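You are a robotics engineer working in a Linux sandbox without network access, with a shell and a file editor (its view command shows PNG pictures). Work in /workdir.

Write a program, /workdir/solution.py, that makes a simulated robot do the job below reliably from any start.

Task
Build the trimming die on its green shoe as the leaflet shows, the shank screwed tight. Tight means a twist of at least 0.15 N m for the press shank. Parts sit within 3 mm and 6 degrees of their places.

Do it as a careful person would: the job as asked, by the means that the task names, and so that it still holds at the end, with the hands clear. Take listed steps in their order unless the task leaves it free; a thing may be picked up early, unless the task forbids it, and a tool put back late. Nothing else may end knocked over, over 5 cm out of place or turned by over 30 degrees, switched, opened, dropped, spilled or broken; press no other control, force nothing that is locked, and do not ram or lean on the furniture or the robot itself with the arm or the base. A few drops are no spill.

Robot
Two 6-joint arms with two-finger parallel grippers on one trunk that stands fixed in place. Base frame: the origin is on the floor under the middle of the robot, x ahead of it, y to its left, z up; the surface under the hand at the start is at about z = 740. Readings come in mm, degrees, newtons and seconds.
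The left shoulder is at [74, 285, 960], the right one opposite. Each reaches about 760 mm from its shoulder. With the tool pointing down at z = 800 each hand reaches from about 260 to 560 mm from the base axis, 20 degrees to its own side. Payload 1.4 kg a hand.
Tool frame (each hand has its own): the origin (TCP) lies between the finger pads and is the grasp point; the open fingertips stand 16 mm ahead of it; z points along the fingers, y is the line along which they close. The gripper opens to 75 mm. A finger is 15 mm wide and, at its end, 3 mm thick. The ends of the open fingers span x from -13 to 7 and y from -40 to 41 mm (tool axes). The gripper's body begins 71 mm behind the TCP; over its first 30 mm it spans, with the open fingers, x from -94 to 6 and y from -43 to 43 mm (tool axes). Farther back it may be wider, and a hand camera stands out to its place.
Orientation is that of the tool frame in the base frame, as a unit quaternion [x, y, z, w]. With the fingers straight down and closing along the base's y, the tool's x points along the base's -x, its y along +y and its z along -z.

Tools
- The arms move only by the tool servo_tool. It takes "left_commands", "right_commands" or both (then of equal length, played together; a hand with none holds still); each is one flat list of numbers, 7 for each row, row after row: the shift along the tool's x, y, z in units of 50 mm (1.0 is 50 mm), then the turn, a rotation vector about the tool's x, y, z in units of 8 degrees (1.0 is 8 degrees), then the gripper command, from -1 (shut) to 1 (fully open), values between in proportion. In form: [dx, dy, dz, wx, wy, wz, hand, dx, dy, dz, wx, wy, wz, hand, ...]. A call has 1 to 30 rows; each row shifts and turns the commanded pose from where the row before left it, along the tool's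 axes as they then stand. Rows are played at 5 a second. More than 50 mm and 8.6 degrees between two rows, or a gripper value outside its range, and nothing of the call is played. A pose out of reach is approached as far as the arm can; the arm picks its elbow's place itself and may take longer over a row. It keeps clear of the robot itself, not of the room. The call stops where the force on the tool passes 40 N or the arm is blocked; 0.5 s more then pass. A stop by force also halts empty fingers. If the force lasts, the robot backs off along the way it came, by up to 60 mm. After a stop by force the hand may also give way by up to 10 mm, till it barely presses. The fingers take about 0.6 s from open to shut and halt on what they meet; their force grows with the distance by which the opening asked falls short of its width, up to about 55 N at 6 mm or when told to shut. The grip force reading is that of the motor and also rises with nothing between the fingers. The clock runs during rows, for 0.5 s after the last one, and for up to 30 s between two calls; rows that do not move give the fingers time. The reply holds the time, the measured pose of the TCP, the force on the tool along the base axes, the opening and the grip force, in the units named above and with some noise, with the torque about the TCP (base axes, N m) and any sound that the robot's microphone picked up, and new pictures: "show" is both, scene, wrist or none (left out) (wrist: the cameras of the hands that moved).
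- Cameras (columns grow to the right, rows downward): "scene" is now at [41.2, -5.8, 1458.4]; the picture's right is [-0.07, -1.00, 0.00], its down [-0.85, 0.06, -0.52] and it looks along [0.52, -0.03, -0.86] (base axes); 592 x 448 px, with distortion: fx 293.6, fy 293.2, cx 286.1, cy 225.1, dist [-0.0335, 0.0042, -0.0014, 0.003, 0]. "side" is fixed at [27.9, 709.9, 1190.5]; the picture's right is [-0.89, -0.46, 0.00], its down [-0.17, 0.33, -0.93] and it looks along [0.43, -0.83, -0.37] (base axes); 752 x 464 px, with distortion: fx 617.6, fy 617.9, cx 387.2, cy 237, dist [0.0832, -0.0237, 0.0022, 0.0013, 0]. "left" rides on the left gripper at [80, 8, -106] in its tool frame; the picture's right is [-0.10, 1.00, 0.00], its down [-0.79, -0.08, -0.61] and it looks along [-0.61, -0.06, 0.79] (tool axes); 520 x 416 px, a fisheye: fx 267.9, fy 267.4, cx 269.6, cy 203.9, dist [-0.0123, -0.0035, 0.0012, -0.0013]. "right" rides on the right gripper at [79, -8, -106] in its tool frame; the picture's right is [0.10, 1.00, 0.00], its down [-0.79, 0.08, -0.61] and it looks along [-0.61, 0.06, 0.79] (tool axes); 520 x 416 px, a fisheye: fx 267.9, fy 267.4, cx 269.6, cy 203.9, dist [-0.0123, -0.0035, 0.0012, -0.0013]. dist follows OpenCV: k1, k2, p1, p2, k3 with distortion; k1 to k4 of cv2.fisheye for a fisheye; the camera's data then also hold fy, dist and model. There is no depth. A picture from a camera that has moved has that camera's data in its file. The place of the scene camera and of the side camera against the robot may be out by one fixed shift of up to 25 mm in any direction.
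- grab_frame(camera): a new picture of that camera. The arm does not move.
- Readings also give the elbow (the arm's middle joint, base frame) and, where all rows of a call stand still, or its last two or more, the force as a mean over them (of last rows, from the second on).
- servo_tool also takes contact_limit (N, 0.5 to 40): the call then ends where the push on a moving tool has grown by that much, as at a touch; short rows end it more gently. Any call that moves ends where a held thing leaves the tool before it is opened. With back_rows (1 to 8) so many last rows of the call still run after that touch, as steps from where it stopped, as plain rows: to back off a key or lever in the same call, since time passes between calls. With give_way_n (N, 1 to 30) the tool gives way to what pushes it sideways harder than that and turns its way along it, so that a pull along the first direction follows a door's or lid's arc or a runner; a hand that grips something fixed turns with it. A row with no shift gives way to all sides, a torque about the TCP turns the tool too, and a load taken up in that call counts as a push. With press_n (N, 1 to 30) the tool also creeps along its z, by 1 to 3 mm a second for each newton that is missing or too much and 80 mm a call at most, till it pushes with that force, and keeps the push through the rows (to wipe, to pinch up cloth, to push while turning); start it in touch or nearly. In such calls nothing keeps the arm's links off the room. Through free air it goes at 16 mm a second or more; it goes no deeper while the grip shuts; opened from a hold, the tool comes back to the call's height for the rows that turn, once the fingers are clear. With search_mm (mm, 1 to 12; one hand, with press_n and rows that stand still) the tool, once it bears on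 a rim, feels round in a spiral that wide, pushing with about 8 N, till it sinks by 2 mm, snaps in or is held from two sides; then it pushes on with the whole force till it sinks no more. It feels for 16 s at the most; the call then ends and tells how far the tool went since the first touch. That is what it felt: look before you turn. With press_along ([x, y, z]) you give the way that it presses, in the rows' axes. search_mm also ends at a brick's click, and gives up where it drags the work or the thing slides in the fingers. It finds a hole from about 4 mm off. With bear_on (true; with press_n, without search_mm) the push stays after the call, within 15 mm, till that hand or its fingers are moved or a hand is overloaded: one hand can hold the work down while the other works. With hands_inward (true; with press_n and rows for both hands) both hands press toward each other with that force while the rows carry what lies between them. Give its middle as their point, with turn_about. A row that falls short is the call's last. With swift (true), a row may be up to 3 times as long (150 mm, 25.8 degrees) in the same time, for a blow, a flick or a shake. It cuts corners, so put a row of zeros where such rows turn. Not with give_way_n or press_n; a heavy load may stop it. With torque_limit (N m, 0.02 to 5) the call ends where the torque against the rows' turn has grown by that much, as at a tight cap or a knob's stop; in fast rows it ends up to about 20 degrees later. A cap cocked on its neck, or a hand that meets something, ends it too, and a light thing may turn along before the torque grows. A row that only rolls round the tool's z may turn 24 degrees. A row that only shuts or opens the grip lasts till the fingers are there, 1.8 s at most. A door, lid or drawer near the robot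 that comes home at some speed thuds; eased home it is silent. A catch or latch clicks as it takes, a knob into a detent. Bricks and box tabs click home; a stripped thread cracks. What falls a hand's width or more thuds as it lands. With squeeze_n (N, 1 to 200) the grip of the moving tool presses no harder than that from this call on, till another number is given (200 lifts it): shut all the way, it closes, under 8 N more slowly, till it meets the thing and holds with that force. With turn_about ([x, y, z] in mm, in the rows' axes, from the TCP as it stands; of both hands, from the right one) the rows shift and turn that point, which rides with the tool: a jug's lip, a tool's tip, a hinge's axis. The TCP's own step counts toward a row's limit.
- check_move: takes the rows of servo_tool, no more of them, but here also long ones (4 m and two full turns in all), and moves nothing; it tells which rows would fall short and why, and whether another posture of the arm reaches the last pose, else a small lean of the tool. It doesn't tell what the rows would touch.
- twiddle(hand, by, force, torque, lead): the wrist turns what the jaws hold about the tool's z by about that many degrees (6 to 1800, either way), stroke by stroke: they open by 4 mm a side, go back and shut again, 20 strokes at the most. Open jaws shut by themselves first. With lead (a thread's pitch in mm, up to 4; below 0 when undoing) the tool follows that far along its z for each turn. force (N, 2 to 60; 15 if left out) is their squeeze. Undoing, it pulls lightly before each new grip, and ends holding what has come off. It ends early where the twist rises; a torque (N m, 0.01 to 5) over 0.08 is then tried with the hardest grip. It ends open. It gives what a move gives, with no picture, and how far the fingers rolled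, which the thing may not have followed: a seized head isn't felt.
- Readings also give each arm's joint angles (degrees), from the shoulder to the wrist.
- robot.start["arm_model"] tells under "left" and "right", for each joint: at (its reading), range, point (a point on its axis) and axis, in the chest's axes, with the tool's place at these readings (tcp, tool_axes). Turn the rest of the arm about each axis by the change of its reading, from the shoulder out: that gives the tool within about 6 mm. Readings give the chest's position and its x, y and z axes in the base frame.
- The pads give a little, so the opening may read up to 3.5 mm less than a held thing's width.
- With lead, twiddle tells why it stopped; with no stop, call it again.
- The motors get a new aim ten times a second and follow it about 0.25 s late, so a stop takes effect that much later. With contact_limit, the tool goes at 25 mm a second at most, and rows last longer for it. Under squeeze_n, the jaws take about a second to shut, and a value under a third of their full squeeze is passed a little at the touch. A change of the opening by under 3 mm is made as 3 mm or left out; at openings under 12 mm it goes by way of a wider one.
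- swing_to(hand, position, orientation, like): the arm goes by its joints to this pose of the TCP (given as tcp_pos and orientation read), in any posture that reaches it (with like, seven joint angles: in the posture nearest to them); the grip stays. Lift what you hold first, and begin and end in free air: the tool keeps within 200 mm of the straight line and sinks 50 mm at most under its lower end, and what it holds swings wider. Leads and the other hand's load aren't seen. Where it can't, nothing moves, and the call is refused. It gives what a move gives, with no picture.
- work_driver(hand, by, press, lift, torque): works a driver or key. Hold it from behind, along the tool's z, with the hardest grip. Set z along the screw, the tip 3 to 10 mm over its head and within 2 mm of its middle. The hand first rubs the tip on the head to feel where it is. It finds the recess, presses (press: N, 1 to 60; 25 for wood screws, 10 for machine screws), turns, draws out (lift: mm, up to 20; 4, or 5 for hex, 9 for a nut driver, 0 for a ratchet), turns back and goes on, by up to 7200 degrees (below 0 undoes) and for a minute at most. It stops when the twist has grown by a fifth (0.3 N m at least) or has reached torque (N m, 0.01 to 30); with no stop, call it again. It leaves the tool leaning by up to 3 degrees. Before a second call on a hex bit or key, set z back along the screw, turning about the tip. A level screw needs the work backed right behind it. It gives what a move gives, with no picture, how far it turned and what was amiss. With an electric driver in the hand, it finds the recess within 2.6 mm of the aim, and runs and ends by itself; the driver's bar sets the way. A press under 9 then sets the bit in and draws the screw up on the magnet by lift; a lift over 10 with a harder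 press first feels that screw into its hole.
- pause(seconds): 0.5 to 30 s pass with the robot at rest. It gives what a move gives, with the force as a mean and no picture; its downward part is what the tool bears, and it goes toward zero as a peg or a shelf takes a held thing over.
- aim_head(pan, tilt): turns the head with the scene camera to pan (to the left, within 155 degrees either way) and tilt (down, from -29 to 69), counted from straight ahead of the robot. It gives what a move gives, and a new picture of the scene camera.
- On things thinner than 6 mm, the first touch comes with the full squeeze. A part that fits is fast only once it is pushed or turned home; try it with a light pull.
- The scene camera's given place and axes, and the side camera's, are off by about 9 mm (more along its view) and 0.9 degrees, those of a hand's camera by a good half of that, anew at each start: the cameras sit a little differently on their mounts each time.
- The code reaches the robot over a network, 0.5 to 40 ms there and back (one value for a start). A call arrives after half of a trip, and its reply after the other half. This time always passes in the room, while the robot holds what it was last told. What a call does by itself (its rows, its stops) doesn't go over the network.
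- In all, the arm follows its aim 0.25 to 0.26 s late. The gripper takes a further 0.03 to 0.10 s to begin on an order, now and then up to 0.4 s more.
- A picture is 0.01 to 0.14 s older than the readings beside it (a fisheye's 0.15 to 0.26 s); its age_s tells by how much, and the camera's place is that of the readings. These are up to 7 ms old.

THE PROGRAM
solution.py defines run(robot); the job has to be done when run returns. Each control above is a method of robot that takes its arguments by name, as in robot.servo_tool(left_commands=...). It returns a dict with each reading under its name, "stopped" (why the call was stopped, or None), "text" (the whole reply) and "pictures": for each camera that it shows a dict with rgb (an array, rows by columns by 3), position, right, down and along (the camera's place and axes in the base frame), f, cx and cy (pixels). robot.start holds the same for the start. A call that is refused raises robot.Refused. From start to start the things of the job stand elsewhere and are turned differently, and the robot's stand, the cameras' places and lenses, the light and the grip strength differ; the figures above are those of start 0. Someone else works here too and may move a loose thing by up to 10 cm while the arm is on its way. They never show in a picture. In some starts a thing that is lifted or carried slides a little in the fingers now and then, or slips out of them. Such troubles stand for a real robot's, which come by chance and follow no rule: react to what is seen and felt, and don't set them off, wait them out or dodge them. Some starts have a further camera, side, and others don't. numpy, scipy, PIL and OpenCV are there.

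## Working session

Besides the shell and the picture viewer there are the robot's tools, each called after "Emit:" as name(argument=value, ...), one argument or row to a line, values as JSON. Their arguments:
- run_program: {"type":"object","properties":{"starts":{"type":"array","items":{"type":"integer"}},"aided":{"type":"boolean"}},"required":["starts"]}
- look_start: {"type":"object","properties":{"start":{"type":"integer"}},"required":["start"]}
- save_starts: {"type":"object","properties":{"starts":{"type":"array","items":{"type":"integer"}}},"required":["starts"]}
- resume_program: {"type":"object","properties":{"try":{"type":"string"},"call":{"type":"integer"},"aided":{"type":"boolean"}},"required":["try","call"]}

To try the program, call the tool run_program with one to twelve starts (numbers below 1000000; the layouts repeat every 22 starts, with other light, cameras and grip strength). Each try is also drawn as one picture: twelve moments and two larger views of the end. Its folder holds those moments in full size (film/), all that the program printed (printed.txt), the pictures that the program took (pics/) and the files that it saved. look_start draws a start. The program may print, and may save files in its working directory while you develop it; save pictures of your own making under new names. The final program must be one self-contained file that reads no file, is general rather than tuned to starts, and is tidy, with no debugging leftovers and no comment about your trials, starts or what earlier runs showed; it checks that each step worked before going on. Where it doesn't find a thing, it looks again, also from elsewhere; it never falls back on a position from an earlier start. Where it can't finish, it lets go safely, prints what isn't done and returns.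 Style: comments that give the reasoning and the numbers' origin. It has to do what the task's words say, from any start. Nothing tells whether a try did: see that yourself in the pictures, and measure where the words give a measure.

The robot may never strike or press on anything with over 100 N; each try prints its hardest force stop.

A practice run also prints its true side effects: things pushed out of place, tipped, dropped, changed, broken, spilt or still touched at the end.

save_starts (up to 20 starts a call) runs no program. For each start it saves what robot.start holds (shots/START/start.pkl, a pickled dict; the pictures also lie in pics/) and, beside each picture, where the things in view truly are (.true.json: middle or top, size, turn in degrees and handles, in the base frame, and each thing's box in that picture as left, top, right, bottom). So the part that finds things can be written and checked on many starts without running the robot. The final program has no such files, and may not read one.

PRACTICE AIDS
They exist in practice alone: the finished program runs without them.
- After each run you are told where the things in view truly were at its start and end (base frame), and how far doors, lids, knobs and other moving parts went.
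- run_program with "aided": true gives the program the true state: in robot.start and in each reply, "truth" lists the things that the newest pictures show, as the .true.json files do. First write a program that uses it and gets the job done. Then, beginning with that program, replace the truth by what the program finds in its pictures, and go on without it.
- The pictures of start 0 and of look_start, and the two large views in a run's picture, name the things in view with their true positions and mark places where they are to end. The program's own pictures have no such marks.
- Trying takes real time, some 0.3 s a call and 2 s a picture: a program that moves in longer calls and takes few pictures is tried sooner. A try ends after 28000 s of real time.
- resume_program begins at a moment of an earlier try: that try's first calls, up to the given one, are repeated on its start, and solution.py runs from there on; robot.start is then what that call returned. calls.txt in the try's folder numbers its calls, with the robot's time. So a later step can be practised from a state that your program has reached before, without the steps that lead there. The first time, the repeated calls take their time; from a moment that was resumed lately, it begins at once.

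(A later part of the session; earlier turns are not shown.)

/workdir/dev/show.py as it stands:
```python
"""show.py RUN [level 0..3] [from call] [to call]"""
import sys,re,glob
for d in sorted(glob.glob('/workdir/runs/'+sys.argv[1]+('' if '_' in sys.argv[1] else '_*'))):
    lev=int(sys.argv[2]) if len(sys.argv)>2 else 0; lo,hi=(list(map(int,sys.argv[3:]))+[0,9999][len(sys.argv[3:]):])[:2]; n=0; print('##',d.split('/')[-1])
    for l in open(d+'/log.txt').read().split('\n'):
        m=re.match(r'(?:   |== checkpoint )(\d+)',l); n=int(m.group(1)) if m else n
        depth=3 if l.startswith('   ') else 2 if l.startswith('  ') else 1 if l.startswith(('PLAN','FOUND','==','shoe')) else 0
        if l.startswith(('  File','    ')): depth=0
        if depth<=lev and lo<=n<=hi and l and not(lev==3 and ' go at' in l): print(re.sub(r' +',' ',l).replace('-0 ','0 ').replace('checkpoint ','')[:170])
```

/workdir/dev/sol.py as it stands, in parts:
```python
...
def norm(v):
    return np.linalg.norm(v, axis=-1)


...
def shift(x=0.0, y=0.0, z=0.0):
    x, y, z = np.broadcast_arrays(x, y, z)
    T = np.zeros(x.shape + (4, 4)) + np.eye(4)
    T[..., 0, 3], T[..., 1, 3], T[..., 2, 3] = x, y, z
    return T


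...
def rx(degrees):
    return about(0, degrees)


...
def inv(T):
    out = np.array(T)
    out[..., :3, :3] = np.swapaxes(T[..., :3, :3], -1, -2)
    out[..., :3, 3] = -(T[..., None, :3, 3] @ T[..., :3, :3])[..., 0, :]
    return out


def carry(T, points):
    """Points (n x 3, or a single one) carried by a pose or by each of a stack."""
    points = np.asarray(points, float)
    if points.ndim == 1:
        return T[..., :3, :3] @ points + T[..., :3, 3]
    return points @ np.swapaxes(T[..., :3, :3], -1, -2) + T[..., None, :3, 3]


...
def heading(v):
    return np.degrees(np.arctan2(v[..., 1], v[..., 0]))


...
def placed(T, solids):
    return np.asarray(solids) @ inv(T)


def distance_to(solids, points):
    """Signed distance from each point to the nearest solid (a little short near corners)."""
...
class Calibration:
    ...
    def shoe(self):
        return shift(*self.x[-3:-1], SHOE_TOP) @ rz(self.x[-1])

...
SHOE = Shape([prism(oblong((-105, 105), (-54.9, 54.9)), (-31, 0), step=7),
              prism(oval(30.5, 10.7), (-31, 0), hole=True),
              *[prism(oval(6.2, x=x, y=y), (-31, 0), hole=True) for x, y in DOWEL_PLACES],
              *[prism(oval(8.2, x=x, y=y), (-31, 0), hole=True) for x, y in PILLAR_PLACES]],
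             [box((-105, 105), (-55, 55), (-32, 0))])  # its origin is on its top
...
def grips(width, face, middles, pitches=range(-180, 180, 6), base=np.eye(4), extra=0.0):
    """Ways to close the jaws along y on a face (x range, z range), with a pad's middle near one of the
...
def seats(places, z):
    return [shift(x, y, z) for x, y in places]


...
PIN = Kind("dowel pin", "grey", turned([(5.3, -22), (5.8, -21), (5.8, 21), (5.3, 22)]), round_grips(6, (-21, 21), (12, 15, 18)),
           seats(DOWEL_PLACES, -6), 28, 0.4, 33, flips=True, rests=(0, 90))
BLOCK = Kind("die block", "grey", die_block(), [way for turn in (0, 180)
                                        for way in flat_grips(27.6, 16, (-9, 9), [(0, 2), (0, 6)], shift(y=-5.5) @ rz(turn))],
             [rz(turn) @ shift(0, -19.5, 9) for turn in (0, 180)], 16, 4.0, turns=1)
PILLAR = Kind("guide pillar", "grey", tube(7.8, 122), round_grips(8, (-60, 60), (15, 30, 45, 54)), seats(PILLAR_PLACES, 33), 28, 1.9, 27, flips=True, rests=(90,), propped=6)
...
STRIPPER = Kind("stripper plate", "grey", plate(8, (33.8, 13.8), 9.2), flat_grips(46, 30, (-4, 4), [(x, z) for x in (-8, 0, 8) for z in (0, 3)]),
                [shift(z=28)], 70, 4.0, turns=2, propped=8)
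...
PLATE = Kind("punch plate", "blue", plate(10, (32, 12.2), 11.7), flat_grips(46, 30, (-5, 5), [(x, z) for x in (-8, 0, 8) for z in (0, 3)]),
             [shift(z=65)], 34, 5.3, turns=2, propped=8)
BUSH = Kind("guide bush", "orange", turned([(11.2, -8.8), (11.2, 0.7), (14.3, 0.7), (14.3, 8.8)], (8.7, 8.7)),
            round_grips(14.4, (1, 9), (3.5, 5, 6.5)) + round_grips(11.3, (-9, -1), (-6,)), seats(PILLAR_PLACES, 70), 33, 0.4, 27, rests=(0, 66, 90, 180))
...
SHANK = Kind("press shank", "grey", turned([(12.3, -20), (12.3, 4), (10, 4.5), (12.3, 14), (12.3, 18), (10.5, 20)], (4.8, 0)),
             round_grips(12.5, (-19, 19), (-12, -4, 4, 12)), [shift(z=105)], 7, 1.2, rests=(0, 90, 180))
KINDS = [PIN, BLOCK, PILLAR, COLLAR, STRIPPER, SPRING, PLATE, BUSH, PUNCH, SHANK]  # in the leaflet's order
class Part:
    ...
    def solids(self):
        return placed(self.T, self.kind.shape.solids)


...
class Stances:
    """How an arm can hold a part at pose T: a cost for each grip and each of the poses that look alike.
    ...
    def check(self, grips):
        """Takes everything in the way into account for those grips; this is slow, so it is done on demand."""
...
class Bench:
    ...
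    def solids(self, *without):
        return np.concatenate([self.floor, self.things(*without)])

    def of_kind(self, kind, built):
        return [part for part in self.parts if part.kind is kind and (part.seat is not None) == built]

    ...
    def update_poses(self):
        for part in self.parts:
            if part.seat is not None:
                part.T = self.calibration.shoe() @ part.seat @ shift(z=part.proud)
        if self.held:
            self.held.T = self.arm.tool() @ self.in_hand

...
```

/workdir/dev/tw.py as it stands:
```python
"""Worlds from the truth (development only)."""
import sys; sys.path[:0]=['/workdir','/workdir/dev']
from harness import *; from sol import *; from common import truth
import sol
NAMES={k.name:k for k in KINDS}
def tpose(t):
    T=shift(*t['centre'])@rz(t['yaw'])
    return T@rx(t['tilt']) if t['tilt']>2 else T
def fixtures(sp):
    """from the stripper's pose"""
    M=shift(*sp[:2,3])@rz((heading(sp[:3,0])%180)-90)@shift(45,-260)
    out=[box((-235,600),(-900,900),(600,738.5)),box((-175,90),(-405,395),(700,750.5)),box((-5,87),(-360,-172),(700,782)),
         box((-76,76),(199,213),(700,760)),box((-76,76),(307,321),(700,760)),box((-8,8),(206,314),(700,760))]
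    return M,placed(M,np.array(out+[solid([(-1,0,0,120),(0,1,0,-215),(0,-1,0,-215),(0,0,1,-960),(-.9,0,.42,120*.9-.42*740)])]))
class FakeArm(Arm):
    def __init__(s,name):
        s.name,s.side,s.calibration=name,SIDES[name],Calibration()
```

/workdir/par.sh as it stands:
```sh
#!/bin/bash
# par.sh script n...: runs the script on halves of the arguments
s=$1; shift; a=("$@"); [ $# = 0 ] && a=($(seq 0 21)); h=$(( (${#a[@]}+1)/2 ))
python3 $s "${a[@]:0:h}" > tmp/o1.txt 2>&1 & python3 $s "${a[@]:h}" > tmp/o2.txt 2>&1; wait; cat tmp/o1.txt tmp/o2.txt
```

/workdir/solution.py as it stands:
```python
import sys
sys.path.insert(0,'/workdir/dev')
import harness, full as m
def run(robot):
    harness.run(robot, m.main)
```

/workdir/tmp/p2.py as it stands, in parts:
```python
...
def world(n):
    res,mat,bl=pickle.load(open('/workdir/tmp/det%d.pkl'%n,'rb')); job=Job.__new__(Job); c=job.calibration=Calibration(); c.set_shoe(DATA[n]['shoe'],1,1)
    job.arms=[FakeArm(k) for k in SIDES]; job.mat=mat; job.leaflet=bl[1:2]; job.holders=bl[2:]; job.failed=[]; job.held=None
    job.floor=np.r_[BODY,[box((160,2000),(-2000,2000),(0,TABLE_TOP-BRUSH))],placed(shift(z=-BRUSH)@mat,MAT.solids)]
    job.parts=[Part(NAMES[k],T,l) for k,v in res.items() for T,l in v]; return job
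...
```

```bash
cd /workdir && ./par.sh tmp/d2.py | grep -E '!!|MISSING' | cut -c1-330; ./par.sh tmp/p2.py | head -22
```

```text
 5 pla 105/47 pla 101/39 bat 0.50[40 261 0] col 95/40 spr 94/0 bus 86/0!!([342 -88 751] t2 d2/8) pun 54/35 blo 97/0 sha 55/0 pil 84/42 pin 73/50 26s
 9 pla 107/49 pla 104/44 bat 0.55[40 261 0] col 96/34 spr 93/0 bus 82/32 pun 70/35 blo 92/0 sha 59/0!!([449 -432 760] t67 d4/90) pil 82/44 pin 71/30 25s
11 pla 110/53 pla 100/52 bat 0.50[40 262 0] col 95/32 spr 89/0 bus 93/0 pun 73/43 blo 99/0 sha 46/32!!([268 -309 753] t86 d4/90) pil 82/38 pin 71/34 25s
15 pla 110/51 pla 108/45 bat 0.50[40 261 0] col 93/31 spr 82/0 bus 64/0 pun 77/40 blo 85/0 sha 38/0 pil 65/0 pin 56/39!!([571 -493 753] t105 d9/90) 23s
21 pla 105/48 pla 101/40 bat 0.51[40 261 0] col 100/42 spr 97/0 bus 82/40 pun 77/39 blo 94/35 sha 62/34 pil 84/38 pin 65/33!!([681 -219 763] t1 d249/0) 27s
 0 !!pun[317, -15, 757] t84 5s
 1 sha>29 7s
 2 !!pin[719, -215, 762] t1 !!blo[429, 289, 762] t1 !!str[530, 312, 765] t1 !!pla[620, 312, 765] t0 !!sha[700, -329, 754] t90 7s
 3 !!pin[646, -219, 747] t90 bus>35 11s
 4 blo>21 5s
 5 col21 spr>20 !!pun[313, 85, 754] t83 7s
 6 blo>21 bus>33 11s
 7 4s
 8 3s
 9 blo>21 4s
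10 pin>27 6s
11 4s
12 3s
13 sha>29 8s
14 blo>22 4s
15 pin>27 blo>21 sha>28 8s
16 !!pin[739, -364, 762] t1 !!blo[452, 261, 761] t0 !!str[536, 190, 764] t0 !!pla[626, 190, 765] t0 !!bus[663, -101, 761] t1 10s
17 pin>43 pin20 sha>29 8s
18 pin>38 pin20 5s
19 pla>23 bus>35 11s
20 !!pin[599, -299, 748] t90 5s
21 pin>40 pin20 spr>21 7s
```

```bash
cd /workdir && cat > tmp/p3.py <<'EOF'
import sys; sys.path[:0]=['/workdir/tmp']
from p2 import *
import sol
for n in (2,16):
    job=world(n); print(n,'shoe',job.calibration.x[-3:],'mat',job.mat[:2,3],heading(job.mat[:3,0]))
    for kind in (BLOCK,STRIPPER,PLATE):
        for nm,T,likes,rise,sl in [('src',p.T,kind.likes,30,job.solids(p)) for p in job.of_kind(kind,False)]+[('seat',shift(z=2)@job.calibration.shoe()@s,kind.spins,kind.lead+10,job.solids()) for s in kind.seats]:
            out=[]
            for a in job.arms:
                s=Stances(a,kind,T,sl,rise,likes); n0=np.isfinite(s.best).sum(); s.check(np.arange(len(s.best))); ok=np.isfinite(s.best)
                G=kind.grips[ok]; p=np.unique(np.round(np.degrees(np.arctan2(G[:,0,2],-G[:,2,2]))))
                out.append('%s %d/%d pitches %s'%(a.name[0],ok.sum(),n0,(p.min(),p.max()) if len(p) else ''))
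            print('  ',kind.name,nm,T[:3,3].round(),*out)
EOF
python3 tmp/p3.py | sed 's/np.float64//g'
```

```text
2 shoe [576.01  50.98  90.18] mat [535.17  49.88] 0.149400354590791
   die block src [462. 479. 758.] l 174/259 pitches ((-48.0), (54.0)) r 0/0 pitches 
   die block src [429. 289. 762.] l 79/86 pitches ((-54.0), (18.0)) r 0/0 pitches 
   die block seat [596.  51. 795.] l 1/12 pitches ((-60.0), (-60.0)) r 0/0 pitches 
   die block seat [557.  51. 795.] l 44/119 pitches ((12.0), (60.0)) r 10/28 pitches ((-54.0), (-48.0))
   stripper plate src [530. 312. 765.] l 301/334 pitches ((-36.0), (48.0)) r 0/0 pitches 
   stripper plate seat [576.  51. 814.] l 77/215 pitches ((-42.0), (66.0)) r 12/26 pitches ((60.0), (66.0))
   punch plate src [620. 312. 765.] l 0/0 pitches  r 0/0 pitches 
   punch plate seat [576.  51. 851.] l 92/215 pitches ((-42.0), (66.0)) r 26/26 pitches ((60.0), (66.0))
16 shoe [580.   -70.01  89.89] mat [539.14 -70.55] -0.21722201698924012
   die block src [452. 261. 761.] l 145/204 pitches ((-36.0), (54.0)) r 0/0 pitches 
   die block src [415.  32. 762.] l 79/82 pitches ((-54.0), (12.0)) r 59/60 pitches ((-54.0), (-6.0))
   die block seat [599. -70. 795.] l 0/0 pitches  r 0/0 pitches 
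   die block seat [560. -70. 795.] l 9/20 pitches ((54.0), (60.0)) r 42/119 pitches ((-54.0), (-12.0))
   stripper plate src [536. 190. 764.] l 316/334 pitches ((-42.0), (54.0)) r 0/0 pitches 
   stripper plate seat [580. -70. 814.] l 10/24 pitches ((66.0), (66.0)) r 66/193 pitches ((-42.0), (66.0))
   punch plate src [626. 190. 765.] l 0/0 pitches  r 0/0 pitches 
   punch plate seat [580. -70. 851.] l 24/24 pitches ((66.0), (66.0)) r 77/190 pitches ((-42.0), (66.0))
```

```bash
cd /workdir && cat > tmp/p3.py <<'EOF'
import sys; sys.path[:0]=['/workdir/tmp']
from p2 import *
import sol
def feas(job,p,sl):
    out=[]
    for a in job.arms:
        s=Stances(a,p.kind,p.T,sl,30,p.kind.likes); n0=np.isfinite(s.best).sum(); s.check(np.arange(len(s.best))); out.append(((s.best+p.kind.costs).min(),n0))
    return min(out)[0],max(o[1] for o in out)
for n,kind,at in ((2,PIN,(719,-215)),(2,SHANK,(700,-329)),(3,PIN,(646,-219)),(16,PIN,(739,-364)),(16,BUSH,(663,-101)),(20,PIN,(599,-299))):
    job=world(n)
    for k in KINDS[:KINDS.index(kind)]:
        for p,s in zip(job.of_kind(k,False),k.seats): p.seat=s
    job.update_poses()
    p=min(job.of_kind(kind,False),key=lambda p:norm(p.T[:2,3]-at)); print(n,kind.name,'mat frame',carry(inv(job.mat),p.T[:3,3]).round(),'axis',p.T[:3,2].round(1),'all: %.1f %d'%feas(job,p,job.solids(p)),'bench only: %.1f'%feas(job,p,job.floor)[0],'rack at',carry(inv(job.mat),np.mean([q.T[:3,3] for q in world(n).of_kind(PILLAR,False)],0)).round(), 'd rack %.1f'%distance_to(job.holders[:1],carry(p.T,kind.points)).min())
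    shoe=placed(job.calibration.shoe(),SHOE.solids); loose=lambda w:[q.solids() for q in job.parts if q is not p and not w(q)]
    for nm,sl in (('no pillars',[job.leaflet,job.holders,shoe]+loose(lambda q:q.kind is PILLAR)),('no parts',[job.leaflet,job.holders,shoe]),('no leaflet',[job.holders,shoe]+loose(lambda q:0)),('no rack',[job.leaflet,shoe]+loose(lambda q:q.kind is PILLAR))):
        print('    ',nm,'%.1f'%feas(job,p,np.concatenate([job.floor]+sl))[0],end='')
    print()
job=world(16)
for roll in (0,3,5,7,9):
    T=shift(z=2)@job.calibration.shoe()@BLOCK.seats[0]; o=[]
    for sg in (1,-1):
      for a in job.arms:
        s=Stances(a,BLOCK,T@rx(sg*roll),job.solids(),26,BLOCK.spins); n0=np.isfinite(s.best).sum(); s.check(np.arange(len(s.best))); o.append('%d/%d %.1f'%(np.isfinite(s.best).sum(),n0,(s.best+BLOCK.costs).min()))
    print(roll,o)
EOF
python3 tmp/p3.py
```

```text
2 dowel pin mat frame [ 183. -266.   10.] axis [-0.  0.  1.] all: inf 53 bench only: 2.0 rack at [ 107. -265.   66.] d rack 49.2
     no pillars 3.5     no parts 3.5     no leaflet inf     no rack 2.0
2 press shank mat frame [ 164. -379.    2.] axis [ 0.1 -1.   0. ] all: inf 8 bench only: 10.3 rack at [ 107. -265.   66.] d rack 22.2
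     no pillars inf     no parts inf     no leaflet inf     no rack 10.3
3 dowel pin mat frame [ 158. -349.   -5.] axis [1. 0. 0.] all: inf 27 bench only: 7.6 rack at [ 108. -266.   65.] d rack 7.1
     no pillars 7.7     no parts 7.7     no leaflet inf     no rack 7.6
16 dowel pin mat frame [ 201. -292.   10.] axis [-0.  0.  1.] all: inf 39 bench only: 2.7 rack at [ 107. -265.   66.] d rack 1000.0
     no pillars 5.9     no parts 5.9     no leaflet inf     no rack 2.7
16 guide bush mat frame [124. -30.  10.] axis [0. 0. 1.] all: inf 40 bench only: 3.8 rack at [ 107. -265.   66.] d rack 1000.0
     no pillars inf     no parts 6.1     no leaflet inf     no rack inf
20 dowel pin mat frame [ 158. -339.   -4.] axis [1. 0. 0.] all: inf 48 bench only: 6.3 rack at [ 107. -266.   67.] d rack 7.2
     no pillars 6.8     no parts 6.5     no leaflet inf     no rack 6.3
0 ['0/0 inf', '0/0 inf', '0/0 inf', '0/0 inf']
3 ['0/0 inf', '0/0 inf', '0/0 inf', '6/36 5.6']
5 ['0/0 inf', '0/0 inf', '0/4 inf', '12/61 4.0']
7 ['0/0 inf', '0/0 inf', '0/4 inf', '19/84 3.0']
9 ['0/0 inf', '0/0 inf', '2/12 7.0', '27/100 2.7']
```

```bash
cd /workdir && ls && wc -l src/*.py && cat build.py && cat dev/full.py && cat dev/sum.sh
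```

```text
__pycache__
build.py
common.py
dev
lib
par.sh
pics
runs
shots
solution.py
src
start0
tmp
   258 src/a_geom.py
   301 src/b_vision.py
   301 src/c_arm.py
    96 src/d_space.py
   148 src/e_parts.py
   164 src/f_find.py
   162 src/g_plan.py
   215 src/h_bench.py
   335 src/i_job.py
  1980 total
import glob,sys,os,shutil,time
src='\n\n'.join(open(f).read().rstrip('\n')+'\n' for f in sorted(glob.glob('/workdir/src/*.py')))
open('/workdir/dev/sol.py','w').write(src)
if len(sys.argv)>1:
    if sys.argv[1]=='final': open('/workdir/solution.py','w').write(src)
    else: open('/workdir/solution.py','w').write("import sys\nsys.path.insert(0,'/workdir/dev')\nimport harness, %s as m\ndef run(robot):\n    harness.run(robot, m.main)\n"%sys.argv[1])
print(src.count('\n'),'lines')
from tr import *
def main(robot):
    job=restore(robot); fresh=job is None; job=JOB[0]=job or Job(robot)
    if fresh: job.take_stock(); log('shoe',fmt(job.calibration.x[-3:]))
    until=open('/workdir/dev/until.txt').read().strip()
    if until: del KINDS[[short(k) for k in KINDS].index(until)+1:]; sol.Job.of_kind_=Job.of_kind; Job.tighten=lambda job,s:setattr(job,'tight',True); Job.of_kind=lambda job,k,built:[0] if k is SHANK and built else job.of_kind_(k,built)
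    try: job.build(); print('done')
    except Trouble as t: print('GAVE UP',t); log('! GAVE UP',t)
#!/bin/bash
# one paragraph per start
cd /workdir
for d in runs/$1*; do b=$(basename $d); echo -n "# ${b#*start}: "; python3 dev/show.py $b 2 | grep -E "^(PLAN|!| left| pressed|[A-Za-z]*Error)" | grep -v "^! stop in" | sed -E 's/PLAN (\w+) (.) cost ([0-9]+) at \[[^]]*\] tilt ([0-9]+) grip \[[^]]*\] pitch ([0-9]+)\/[0-9]+ (seat|to).*/|\1(\2 t\4 p\5 \6)/; s/ seat\)/)/; s/ t[01] / /; s/^ left ([-0-9.]+) +TRUE\[\S+ \S+ (\S+)\].*/\1e\2/; s/^ left //; s/^ pressed / P/; s/! TROUBLE/ !/; s/the arm did not get there: (stopped in row [0-9]+ \(\w+ hand\): )?//; s/\(the readings.*//; s/; the commanded.*//; s/ZeroDivisionError.*//' | uniq | tr -d '\n'; echo; done
```

```bash
cd /workdir && cat src/i_job.py
```

```text
# ---------------------------------------------------------------------------
# The job
# ---------------------------------------------------------------------------

NO_LOAD = (0.0, np.zeros(3))


class Missing(Trouble):
    """A part is not where it was thought to be."""

    def __init__(self, part, reason):
        super().__init__(f"the {part.kind.name} {reason}")
        self.part = part


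class Job(Bench):
    def __init__(self, robot):
        super().__init__(robot)
        self.grip, self.tight = None, False
        self.tried, self.failed = None, []  # the tool pose aimed at last, and those that came to nothing for this part

    def plan(self, kind):
        loose = self.of_kind(kind, built=False)
        goals = [(seat, self.calibration.shoe() @ seat) for seat in self.free_seats(kind)]
        return next_move(self.arms, kind, [(part, self.things(part)) for part in loose], goals, self.mat, self.floor,
                         self.things(*loose) if len(loose) == 1 else self.things(), self.failed)

    # -- Taking and holding a part --

    def held_pose(self):
        return self.arm.tool() @ self.in_hand

    def bring(self, T, pace, rest=2, push=0.0, free=False):
        """Moves the held part straight to pose T, leaning on it with that many newtons."""
        self.arm.load = (self.held.kind.weight - push, self.in_hand[:3, 3])
        self.must(self.arm.glide(T @ inv(self.in_hand), pace, rest, free=free))

    def sight(self, part, shots, cov):
        return Fit(shots, part.kind.shape, part.T, cov, self.things(part))

    def shut_on(self, width, squeeze=200):
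        """The pads give, so the opening may read up to 3.5 mm short of what they hold."""
        self.arm.grip = -1.0
        self.must(self.arm.play([], 5, squeeze_n=squeeze))
        return -4.5 < self.arm.gap - width < 2.5

    def approach(self, stances, grip, part):
        """Opens the hand and brings it near a part; gives the part's pose as that grip sees it."""
        T = stances.poses[stances.like(grip)]
        self.use(stances.arm)
        self.arm.set_opening(part.kind.gaps[grip])
        self.tried = T @ part.kind.grips[grip]
        self.go(self.arm.joints_for(self.tried @ shift(z=-HOVER)))
        return T

    def grasp(self, part, grip, tool):
        """Takes the open fingers to a tool pose and shuts them on the part."""
        arm, kind = self.arm, part.kind
        for _ in range(2):
            self.must(arm.reach(tool @ shift(z=-22), 0.5) and arm.glide(tool, 0.15, 2, free=False))
            if (inv(tool) @ arm.tool())[2, 3] > -4.5:  # or else a finger has landed on something
                break
        if not self.shut_on(kind.widths[grip]):
            self.let_go(kind.gaps[grip])
            raise Missing(part, "is not between the fingers")
        # The jaws centre and square what they close on; in their own plane it stays where it stood.
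        miss = step_of(inv(arm.tool()) @ tool) * (1, 0, 1, 0, 1, 0)
        self.held, self.in_hand, self.grip = part, step_pose(miss) @ inv(tool) @ part.T, grip

    def pick(self, move):
        part = move.part
        part.T = self.approach(move.source, move.grip, part)
        fit = self.sight(part, [self.look()], doubt(part.T, 2.5, 3, part.leaning))
        if fit.score < 0.2:
            raise Missing(part, "is not where it was")
        part.T = fit.T
        self.grasp(part, move.grip, part.T @ part.kind.grips[move.grip])
        self.bring(shift(z=45) @ self.held_pose(), 0.3, 3, free=True)
        self.lifted()

    def lifted(self):
        self.sight(self.held, [self.look()], spread(1, 1, 1, 1, 1, 1))

    def check_hold(self):
        """Looks whether the part has slid or turned between the pads."""
        part, shot, restate = self.held, self.look(), step_in(inv(self.in_hand))
        noise, unmoved, slid = (restate @ spread(mm, 0.3, mm, 0.4, degrees, 0.4) @ restate.T
                                for mm, degrees in ((1, 1.2), (0.7, 2.5 if part.leaning else 0.6), (4, 8)))
        near, far = (self.sight(part, [shot], cov + noise) for cov in (unmoved, slid))
        fit, cov = near, unmoved
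        step = np.zeros(6)
        if fit.score > 0.25 and part.leaning:
            step = kalman(cov, fit.rows, fit.values, np.eye(6) + fit.rows @ noise @ fit.rows.T)[0]
            self.in_hand = self.in_hand @ step_pose(step)
        return near, far, step

    def let_go(self, gap):
        if self.held:
            self.held.T, self.held = self.held_pose(), None
        self.arm.set_opening(gap)
        self.arm.load = NO_LOAD
        self.arm.glide(self.arm.tool(), 0.2, 4, free=False)
        self.arm.glide(self.arm.tool() @ shift(z=-HOVER), 0.4, 3)

    def set_down(self, target):
        part, goal = self.held, target.poses[target.like(self.grip)]
        self.tried = goal @ inv(self.in_hand)
        self.go(self.arm.joints_for(shift(z=25) @ self.tried))
        self.check_hold()
        self.bring(shift(z=6) @ goal, 0.25, 1)
        self.bring(shift(z=-1) @ goal, 0.1)
        self.bring(shift(z=-1) @ goal, 0.1, push=2)
        self.let_go(part.kind.gaps[self.grip])
        part.T, part.leaning = moved_to(goal, np.r_[part.T[:2, 3], goal[2, 3]]), 0.05 < abs(goal[2, 2]) < 0.5
        fit = self.sight(part, [self.look()], doubt(part.T, 3, 4, part.leaning))
        if fit.score < 0.2:
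            raise Missing(part, "did not stay where it was set down")
        part.T = fit.T

    # -- Building a part in --

    def seek(self, goal, pecks=14):
        """Sets the part down lightly, each time where its guide is now likeliest to be, until it sinks in."""
        kind = self.held.kind
        off = lambda: (self.held_pose() - goal)[:3, 3]
        grid = np.stack(np.meshgrid(*[np.arange(-8, 8.1, 0.5)] * 2), -1).reshape(-1, 2)
        chance = (1 + norm(grid) ** 2 / 5) ** -2
        caught = lambda at: 1 / (1 + (norm(grid - at[..., None, :]) / 1.8) ** 4)
        drift = np.zeros(2)
        for count in range(pecks):
            aim = grid[(caught(grid) @ chance).argmax()]
            at = lambda z: shift(*aim - drift, kind.lead + z) @ goal
            self.bring(at(8), 0.25, 1, free=not count)
            if count and off()[2] < kind.lead - 1:  # it is caught and will not come up
                return landed / 2
            # A command far below the surface would make the part skid; a push that is fed forward does not.
            self.bring(at(-1), 0.1, 1)
            landed = off()[:2]
            for push in (3.0, 10.0, 16.0) if kind.round else (3.0,):
                before = off()[2]
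                self.bring(at(-2), 0.1, push=push)
                if off()[2] < kind.lead - 4.5:
                    return off()[:2] / 4 + landed / 4
                if push > 3 and before - off()[2] < 0.7:
                    break
            chance *= 1 - 0.9 * caught((landed + off()[:2]) / 2)
            drift += 0.6 * (landed - aim)
        raise Trouble(f"the {kind.name} did not go in")

    def lower(self, goal, least):
        """Takes the part down to its seat, pushing harder wherever it sticks, and lets go of it there.

        A tight part is moved by force alone, since a command far below it would also bend it sideways.
        """
        part, kind = self.held, self.held.kind
        off = lambda: (self.held_pose() - goal)[:3, 3]
        push, stride = (max(kind.weight - self.arm.load[0], 8), 3) if kind.tight else (1.0, 22)
        left, aside = off()[2], np.zeros(2)
        while True:
            self.bring(shift(*aside, max(left - stride, min(left - 1, -1))) @ goal, 0.2, push=push)
            before, left = left, off()[2]
            aside = np.clip(aside - 0.5 * off()[:2], -4, 4)
            if before - left < 1:
                if push >= (kind.push if left > 1 else least):
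                    break
                push, stride = min(push + 3, kind.push), 3
        self.bring(shift(z=max(left, 0)) @ goal, 0.1, push=1)
        if off()[2] > 6:
            raise Trouble(f"the {kind.name} is stuck above its seat")
        self.let_go(kind.gaps[self.grip])

    def build_in(self, target):
        part, kind = self.held, self.held.kind
        goal = lambda: self.calibration.shoe() @ target.seat @ kind.spins[target.like(self.grip)]
        self.tried = goal() @ inv(self.in_hand)
        self.go(raised(self.arm, shift(z=kind.lead + 8) @ self.tried, 14))
        self.check_hold()
        self.lower(shift(*self.seek(goal())) @ goal(), 0.6 * kind.push)
        part.seat, part.pushes = target.seat, 0
        self.check_seat(part)

    def push_home(self, part):
        """Takes a part that stands proud again, a little higher up, and pushes it with the whole force."""
        kind, seat = part.kind, self.calibration.shoe() @ part.seat
        part.pushes += 1
        options = [Stances(arm, kind, shift(z=2) @ seat, self.solids(part), part.proud + 5, kind.spins) for arm in self.arms]
        cost, chain = cheapest_moves(kind, [options], [], [options])
        if not chain:
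            raise Trouble(f"the {kind.name} cannot be taken again")
        grip, stances, _ = chain[0]
        spin = inv(shift(z=2) @ seat) @ self.approach(stances, grip, part)
        self.check_seat(part)
        goal = self.calibration.shoe() @ part.seat @ spin
        part.T = shift(z=part.proud) @ goal
        self.grasp(part, grip, shift(z=2) @ part.T @ kind.grips[grip])
        seat, part.seat = part.seat, None
        self.lower(goal, kind.push)
        part.seat = seat
        self.check_seat(part)

    def find_on_guide(self, part, seat, shots):
        """How well the shots show a part on the way down to a seat, and how far above the seat."""
        fits = []
        for height in np.arange(0.5, part.kind.lead, 3.5):
            part.T = self.calibration.shoe() @ seat @ shift(z=height)
            fit = self.sight(part, shots, spread(0.8, 0.8, 1.2, 1, 1, 1))
            fits.append((fit.score - 0.08 * (height > 5), (inv(self.calibration.shoe() @ seat) @ fit.T)[2, 3]))
            if height > 3 and max(fits)[0] > 0.45:
                break
        return max(fits)

    def check_seat(self, part):
        score, proud = self.find_on_guide(part, part.seat, [self.look()])
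        part.proud = max(proud, 0)
        self.update_poses()
        if score < 0.2:
            raise Missing(part, "is not on its seat")

    def tighten(self, shank):
        """Screws the shank down in strokes of the wrist, until the fingers slip on it under enough twist."""
        options = [Stances(arm, SHANK, shank.T, self.solids(shank), 10, SHANK.spins) for arm in self.arms]
        for stances in options:
            stances.shun(self.failed)
            stances.prefer_long_strokes()
        stances = min(options, key=lambda stances: (stances.best + SHANK.costs).min())
        arm, grip = stances.arm, (stances.best + SHANK.costs).argmin()
        first, span = 15 * stances.like(grip), stances.strokes[grip, stances.like(grip)]
        tools = lambda: shank.T @ rz(np.linspace(first, first - span, 12)) @ SHANK.grips[grip]
        twist = lambda: arm.reply[f"{arm.name}_torque"][2]
        self.approach(stances, grip, shank)
        self.look()
        self.must(arm.reach(tools()[0] @ shift(z=-25), 0.5) and arm.glide(tools()[0], 0.2, 2))
        self.must(arm.follow(arm.joints_for(tools()), 0.8, 2))
        friction, tight = twist(), 0  # what the wrist reads after a stroke through the air
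        for stroke in range(round(2400 / span)):
            self.must(arm.follow(arm.joints_for(tools()[::-1]), 1.0, 2))
            if not self.shut_on(SHANK.widths[grip], 38 if stroke * span < 1600 else 200):
                raise Trouble("the shank is not between the fingers")
            arm.load = (-2.0, np.zeros(3))
            self.must(arm.follow(arm.joints_for(tools()), 0.8, 2, free=False))
            tight = tight + 1 if twist() - friction > 0.2 else 0
            self.stroke = (stroke, span, friction, twist())
            shank.proud = max(shank.proud - span / 220, -5)  # it sinks 5 mm in three turns
            self.update_poses()
            arm.load = NO_LOAD
            arm.set_opening(SHANK.gaps[grip])
            self.must(arm.glide(arm.tool(), 0.2, 3, free=False))
            if tight == 2:
                break
        self.let_go(SHANK.gaps[grip])
        if tight < 2:
            raise Trouble("the shank does not get tight")
        self.tight = True

    # -- The whole job --

    def holds(self):
        return self.held is not None and self.arm.gap > self.held.kind.widths[self.grip] - 5

    def step(self, kind):
        if not self.of_kind(kind, built=False) and not self.search(kind):
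            raise Trouble(f"no {kind.name} is to be seen")
        move = self.plan(kind)
        if move is None:
            raise Trouble(f"the {kind.name} is out of reach")
        self.pick(move)
        (self.set_down if move.target.seat is None else self.build_in)(move.target)

    def put_aside(self):
        """Frees the hand of a part that did not go in, so that it can be taken afresh."""
        kind, T = self.held.kind, self.held_pose()
        seats = [self.calibration.shoe() @ seat for seat in kind.seats]
        free = max([T[2, 3] + 5] + [seat[2, 3] + kind.lead + 15 for seat in seats if norm((seat - T)[:2, 3]) < 15])
        for pull in (0, 8, 16, 22, 28):
            if self.held_pose()[2, 3] < free - 8:
                self.bring(moved_to(T, np.r_[T[:2, 3], free]), 0.25, 3, push=-pull)
        self.bring(moved_to(T, np.r_[T[:2, 3], free]), 0.25, 3, free=True)
        targets = [Stances(self.arm, kind, T, self.solids(self.held), 30, kind.likes)
                   for T in resting_places(kind, self.mat, self.things(self.held))]
        for target in targets:
            target.shun(self.failed)
            target.check(np.array([self.grip]))
        self.set_down(min(targets, key=lambda target: target.best[self.grip]))

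    def find_again(self, part, near_shoe):
        """A part that was lost over its guide may have fallen down to its seat; otherwise it lies somewhere about."""
        kind, spot, part.seat = part.kind, part.T[:3, 3], None
        self.parts.remove(part)
        if near_shoe:
            shots = self.circle(self.calibration.shoe()[:3, 3] + 30 * UP, 3)
            for seat in self.free_seats(kind):
                score, proud = self.find_on_guide(part, seat, shots)
                if score > 0.35:
                    part.seat, part.proud = seat, max(proud, 0)
                    self.parts.append(part)
                    return self.update_poses()
        self.search(kind, spot)

    def recover(self, trouble):
        if self.holds():
            return self.put_aside()
        lost = self.held or getattr(trouble, "part", None)
        if self.held:
            self.let_go(self.held.kind.gaps[self.grip])
        elif isinstance(trouble, Stopped):
            self.let_go(min(self.arm.gap + 6, WIDE_OPEN))
        if lost:
            self.find_again(lost, norm((lost.T - self.calibration.shoe())[:2, 3]) < 100)

    def build(self):
        """Goes on for as long as every few troubles are followed by some progress."""
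        trouble, troubles, most = None, 0, 0
        while not self.tight:
            kind = next((kind for kind in KINDS if self.free_seats(kind)), None)
            built = [part for part in self.parts if part.seat is not None]
            proud = [part for part in built if part.pushes < 2 and part.proud > (1.3 + 0.7 * part.pushes if part.kind.tight else 2.6)]
            if len(built) > most:
                troubles, most, self.failed = 0, len(built), []
            try:
                if trouble:
                    self.recover(trouble)
                elif proud:
                    self.push_home(proud[0])
                elif kind:
                    self.step(kind)
                else:
                    self.tighten(self.of_kind(SHANK, built=True)[0])
                trouble = None
            except Trouble as new:
                trouble, troubles = new, troubles + 1
                if self.tried is not None:
                    self.failed.append(self.tried)
                if troubles > 8:
                    raise
        self.go(PARK)
```

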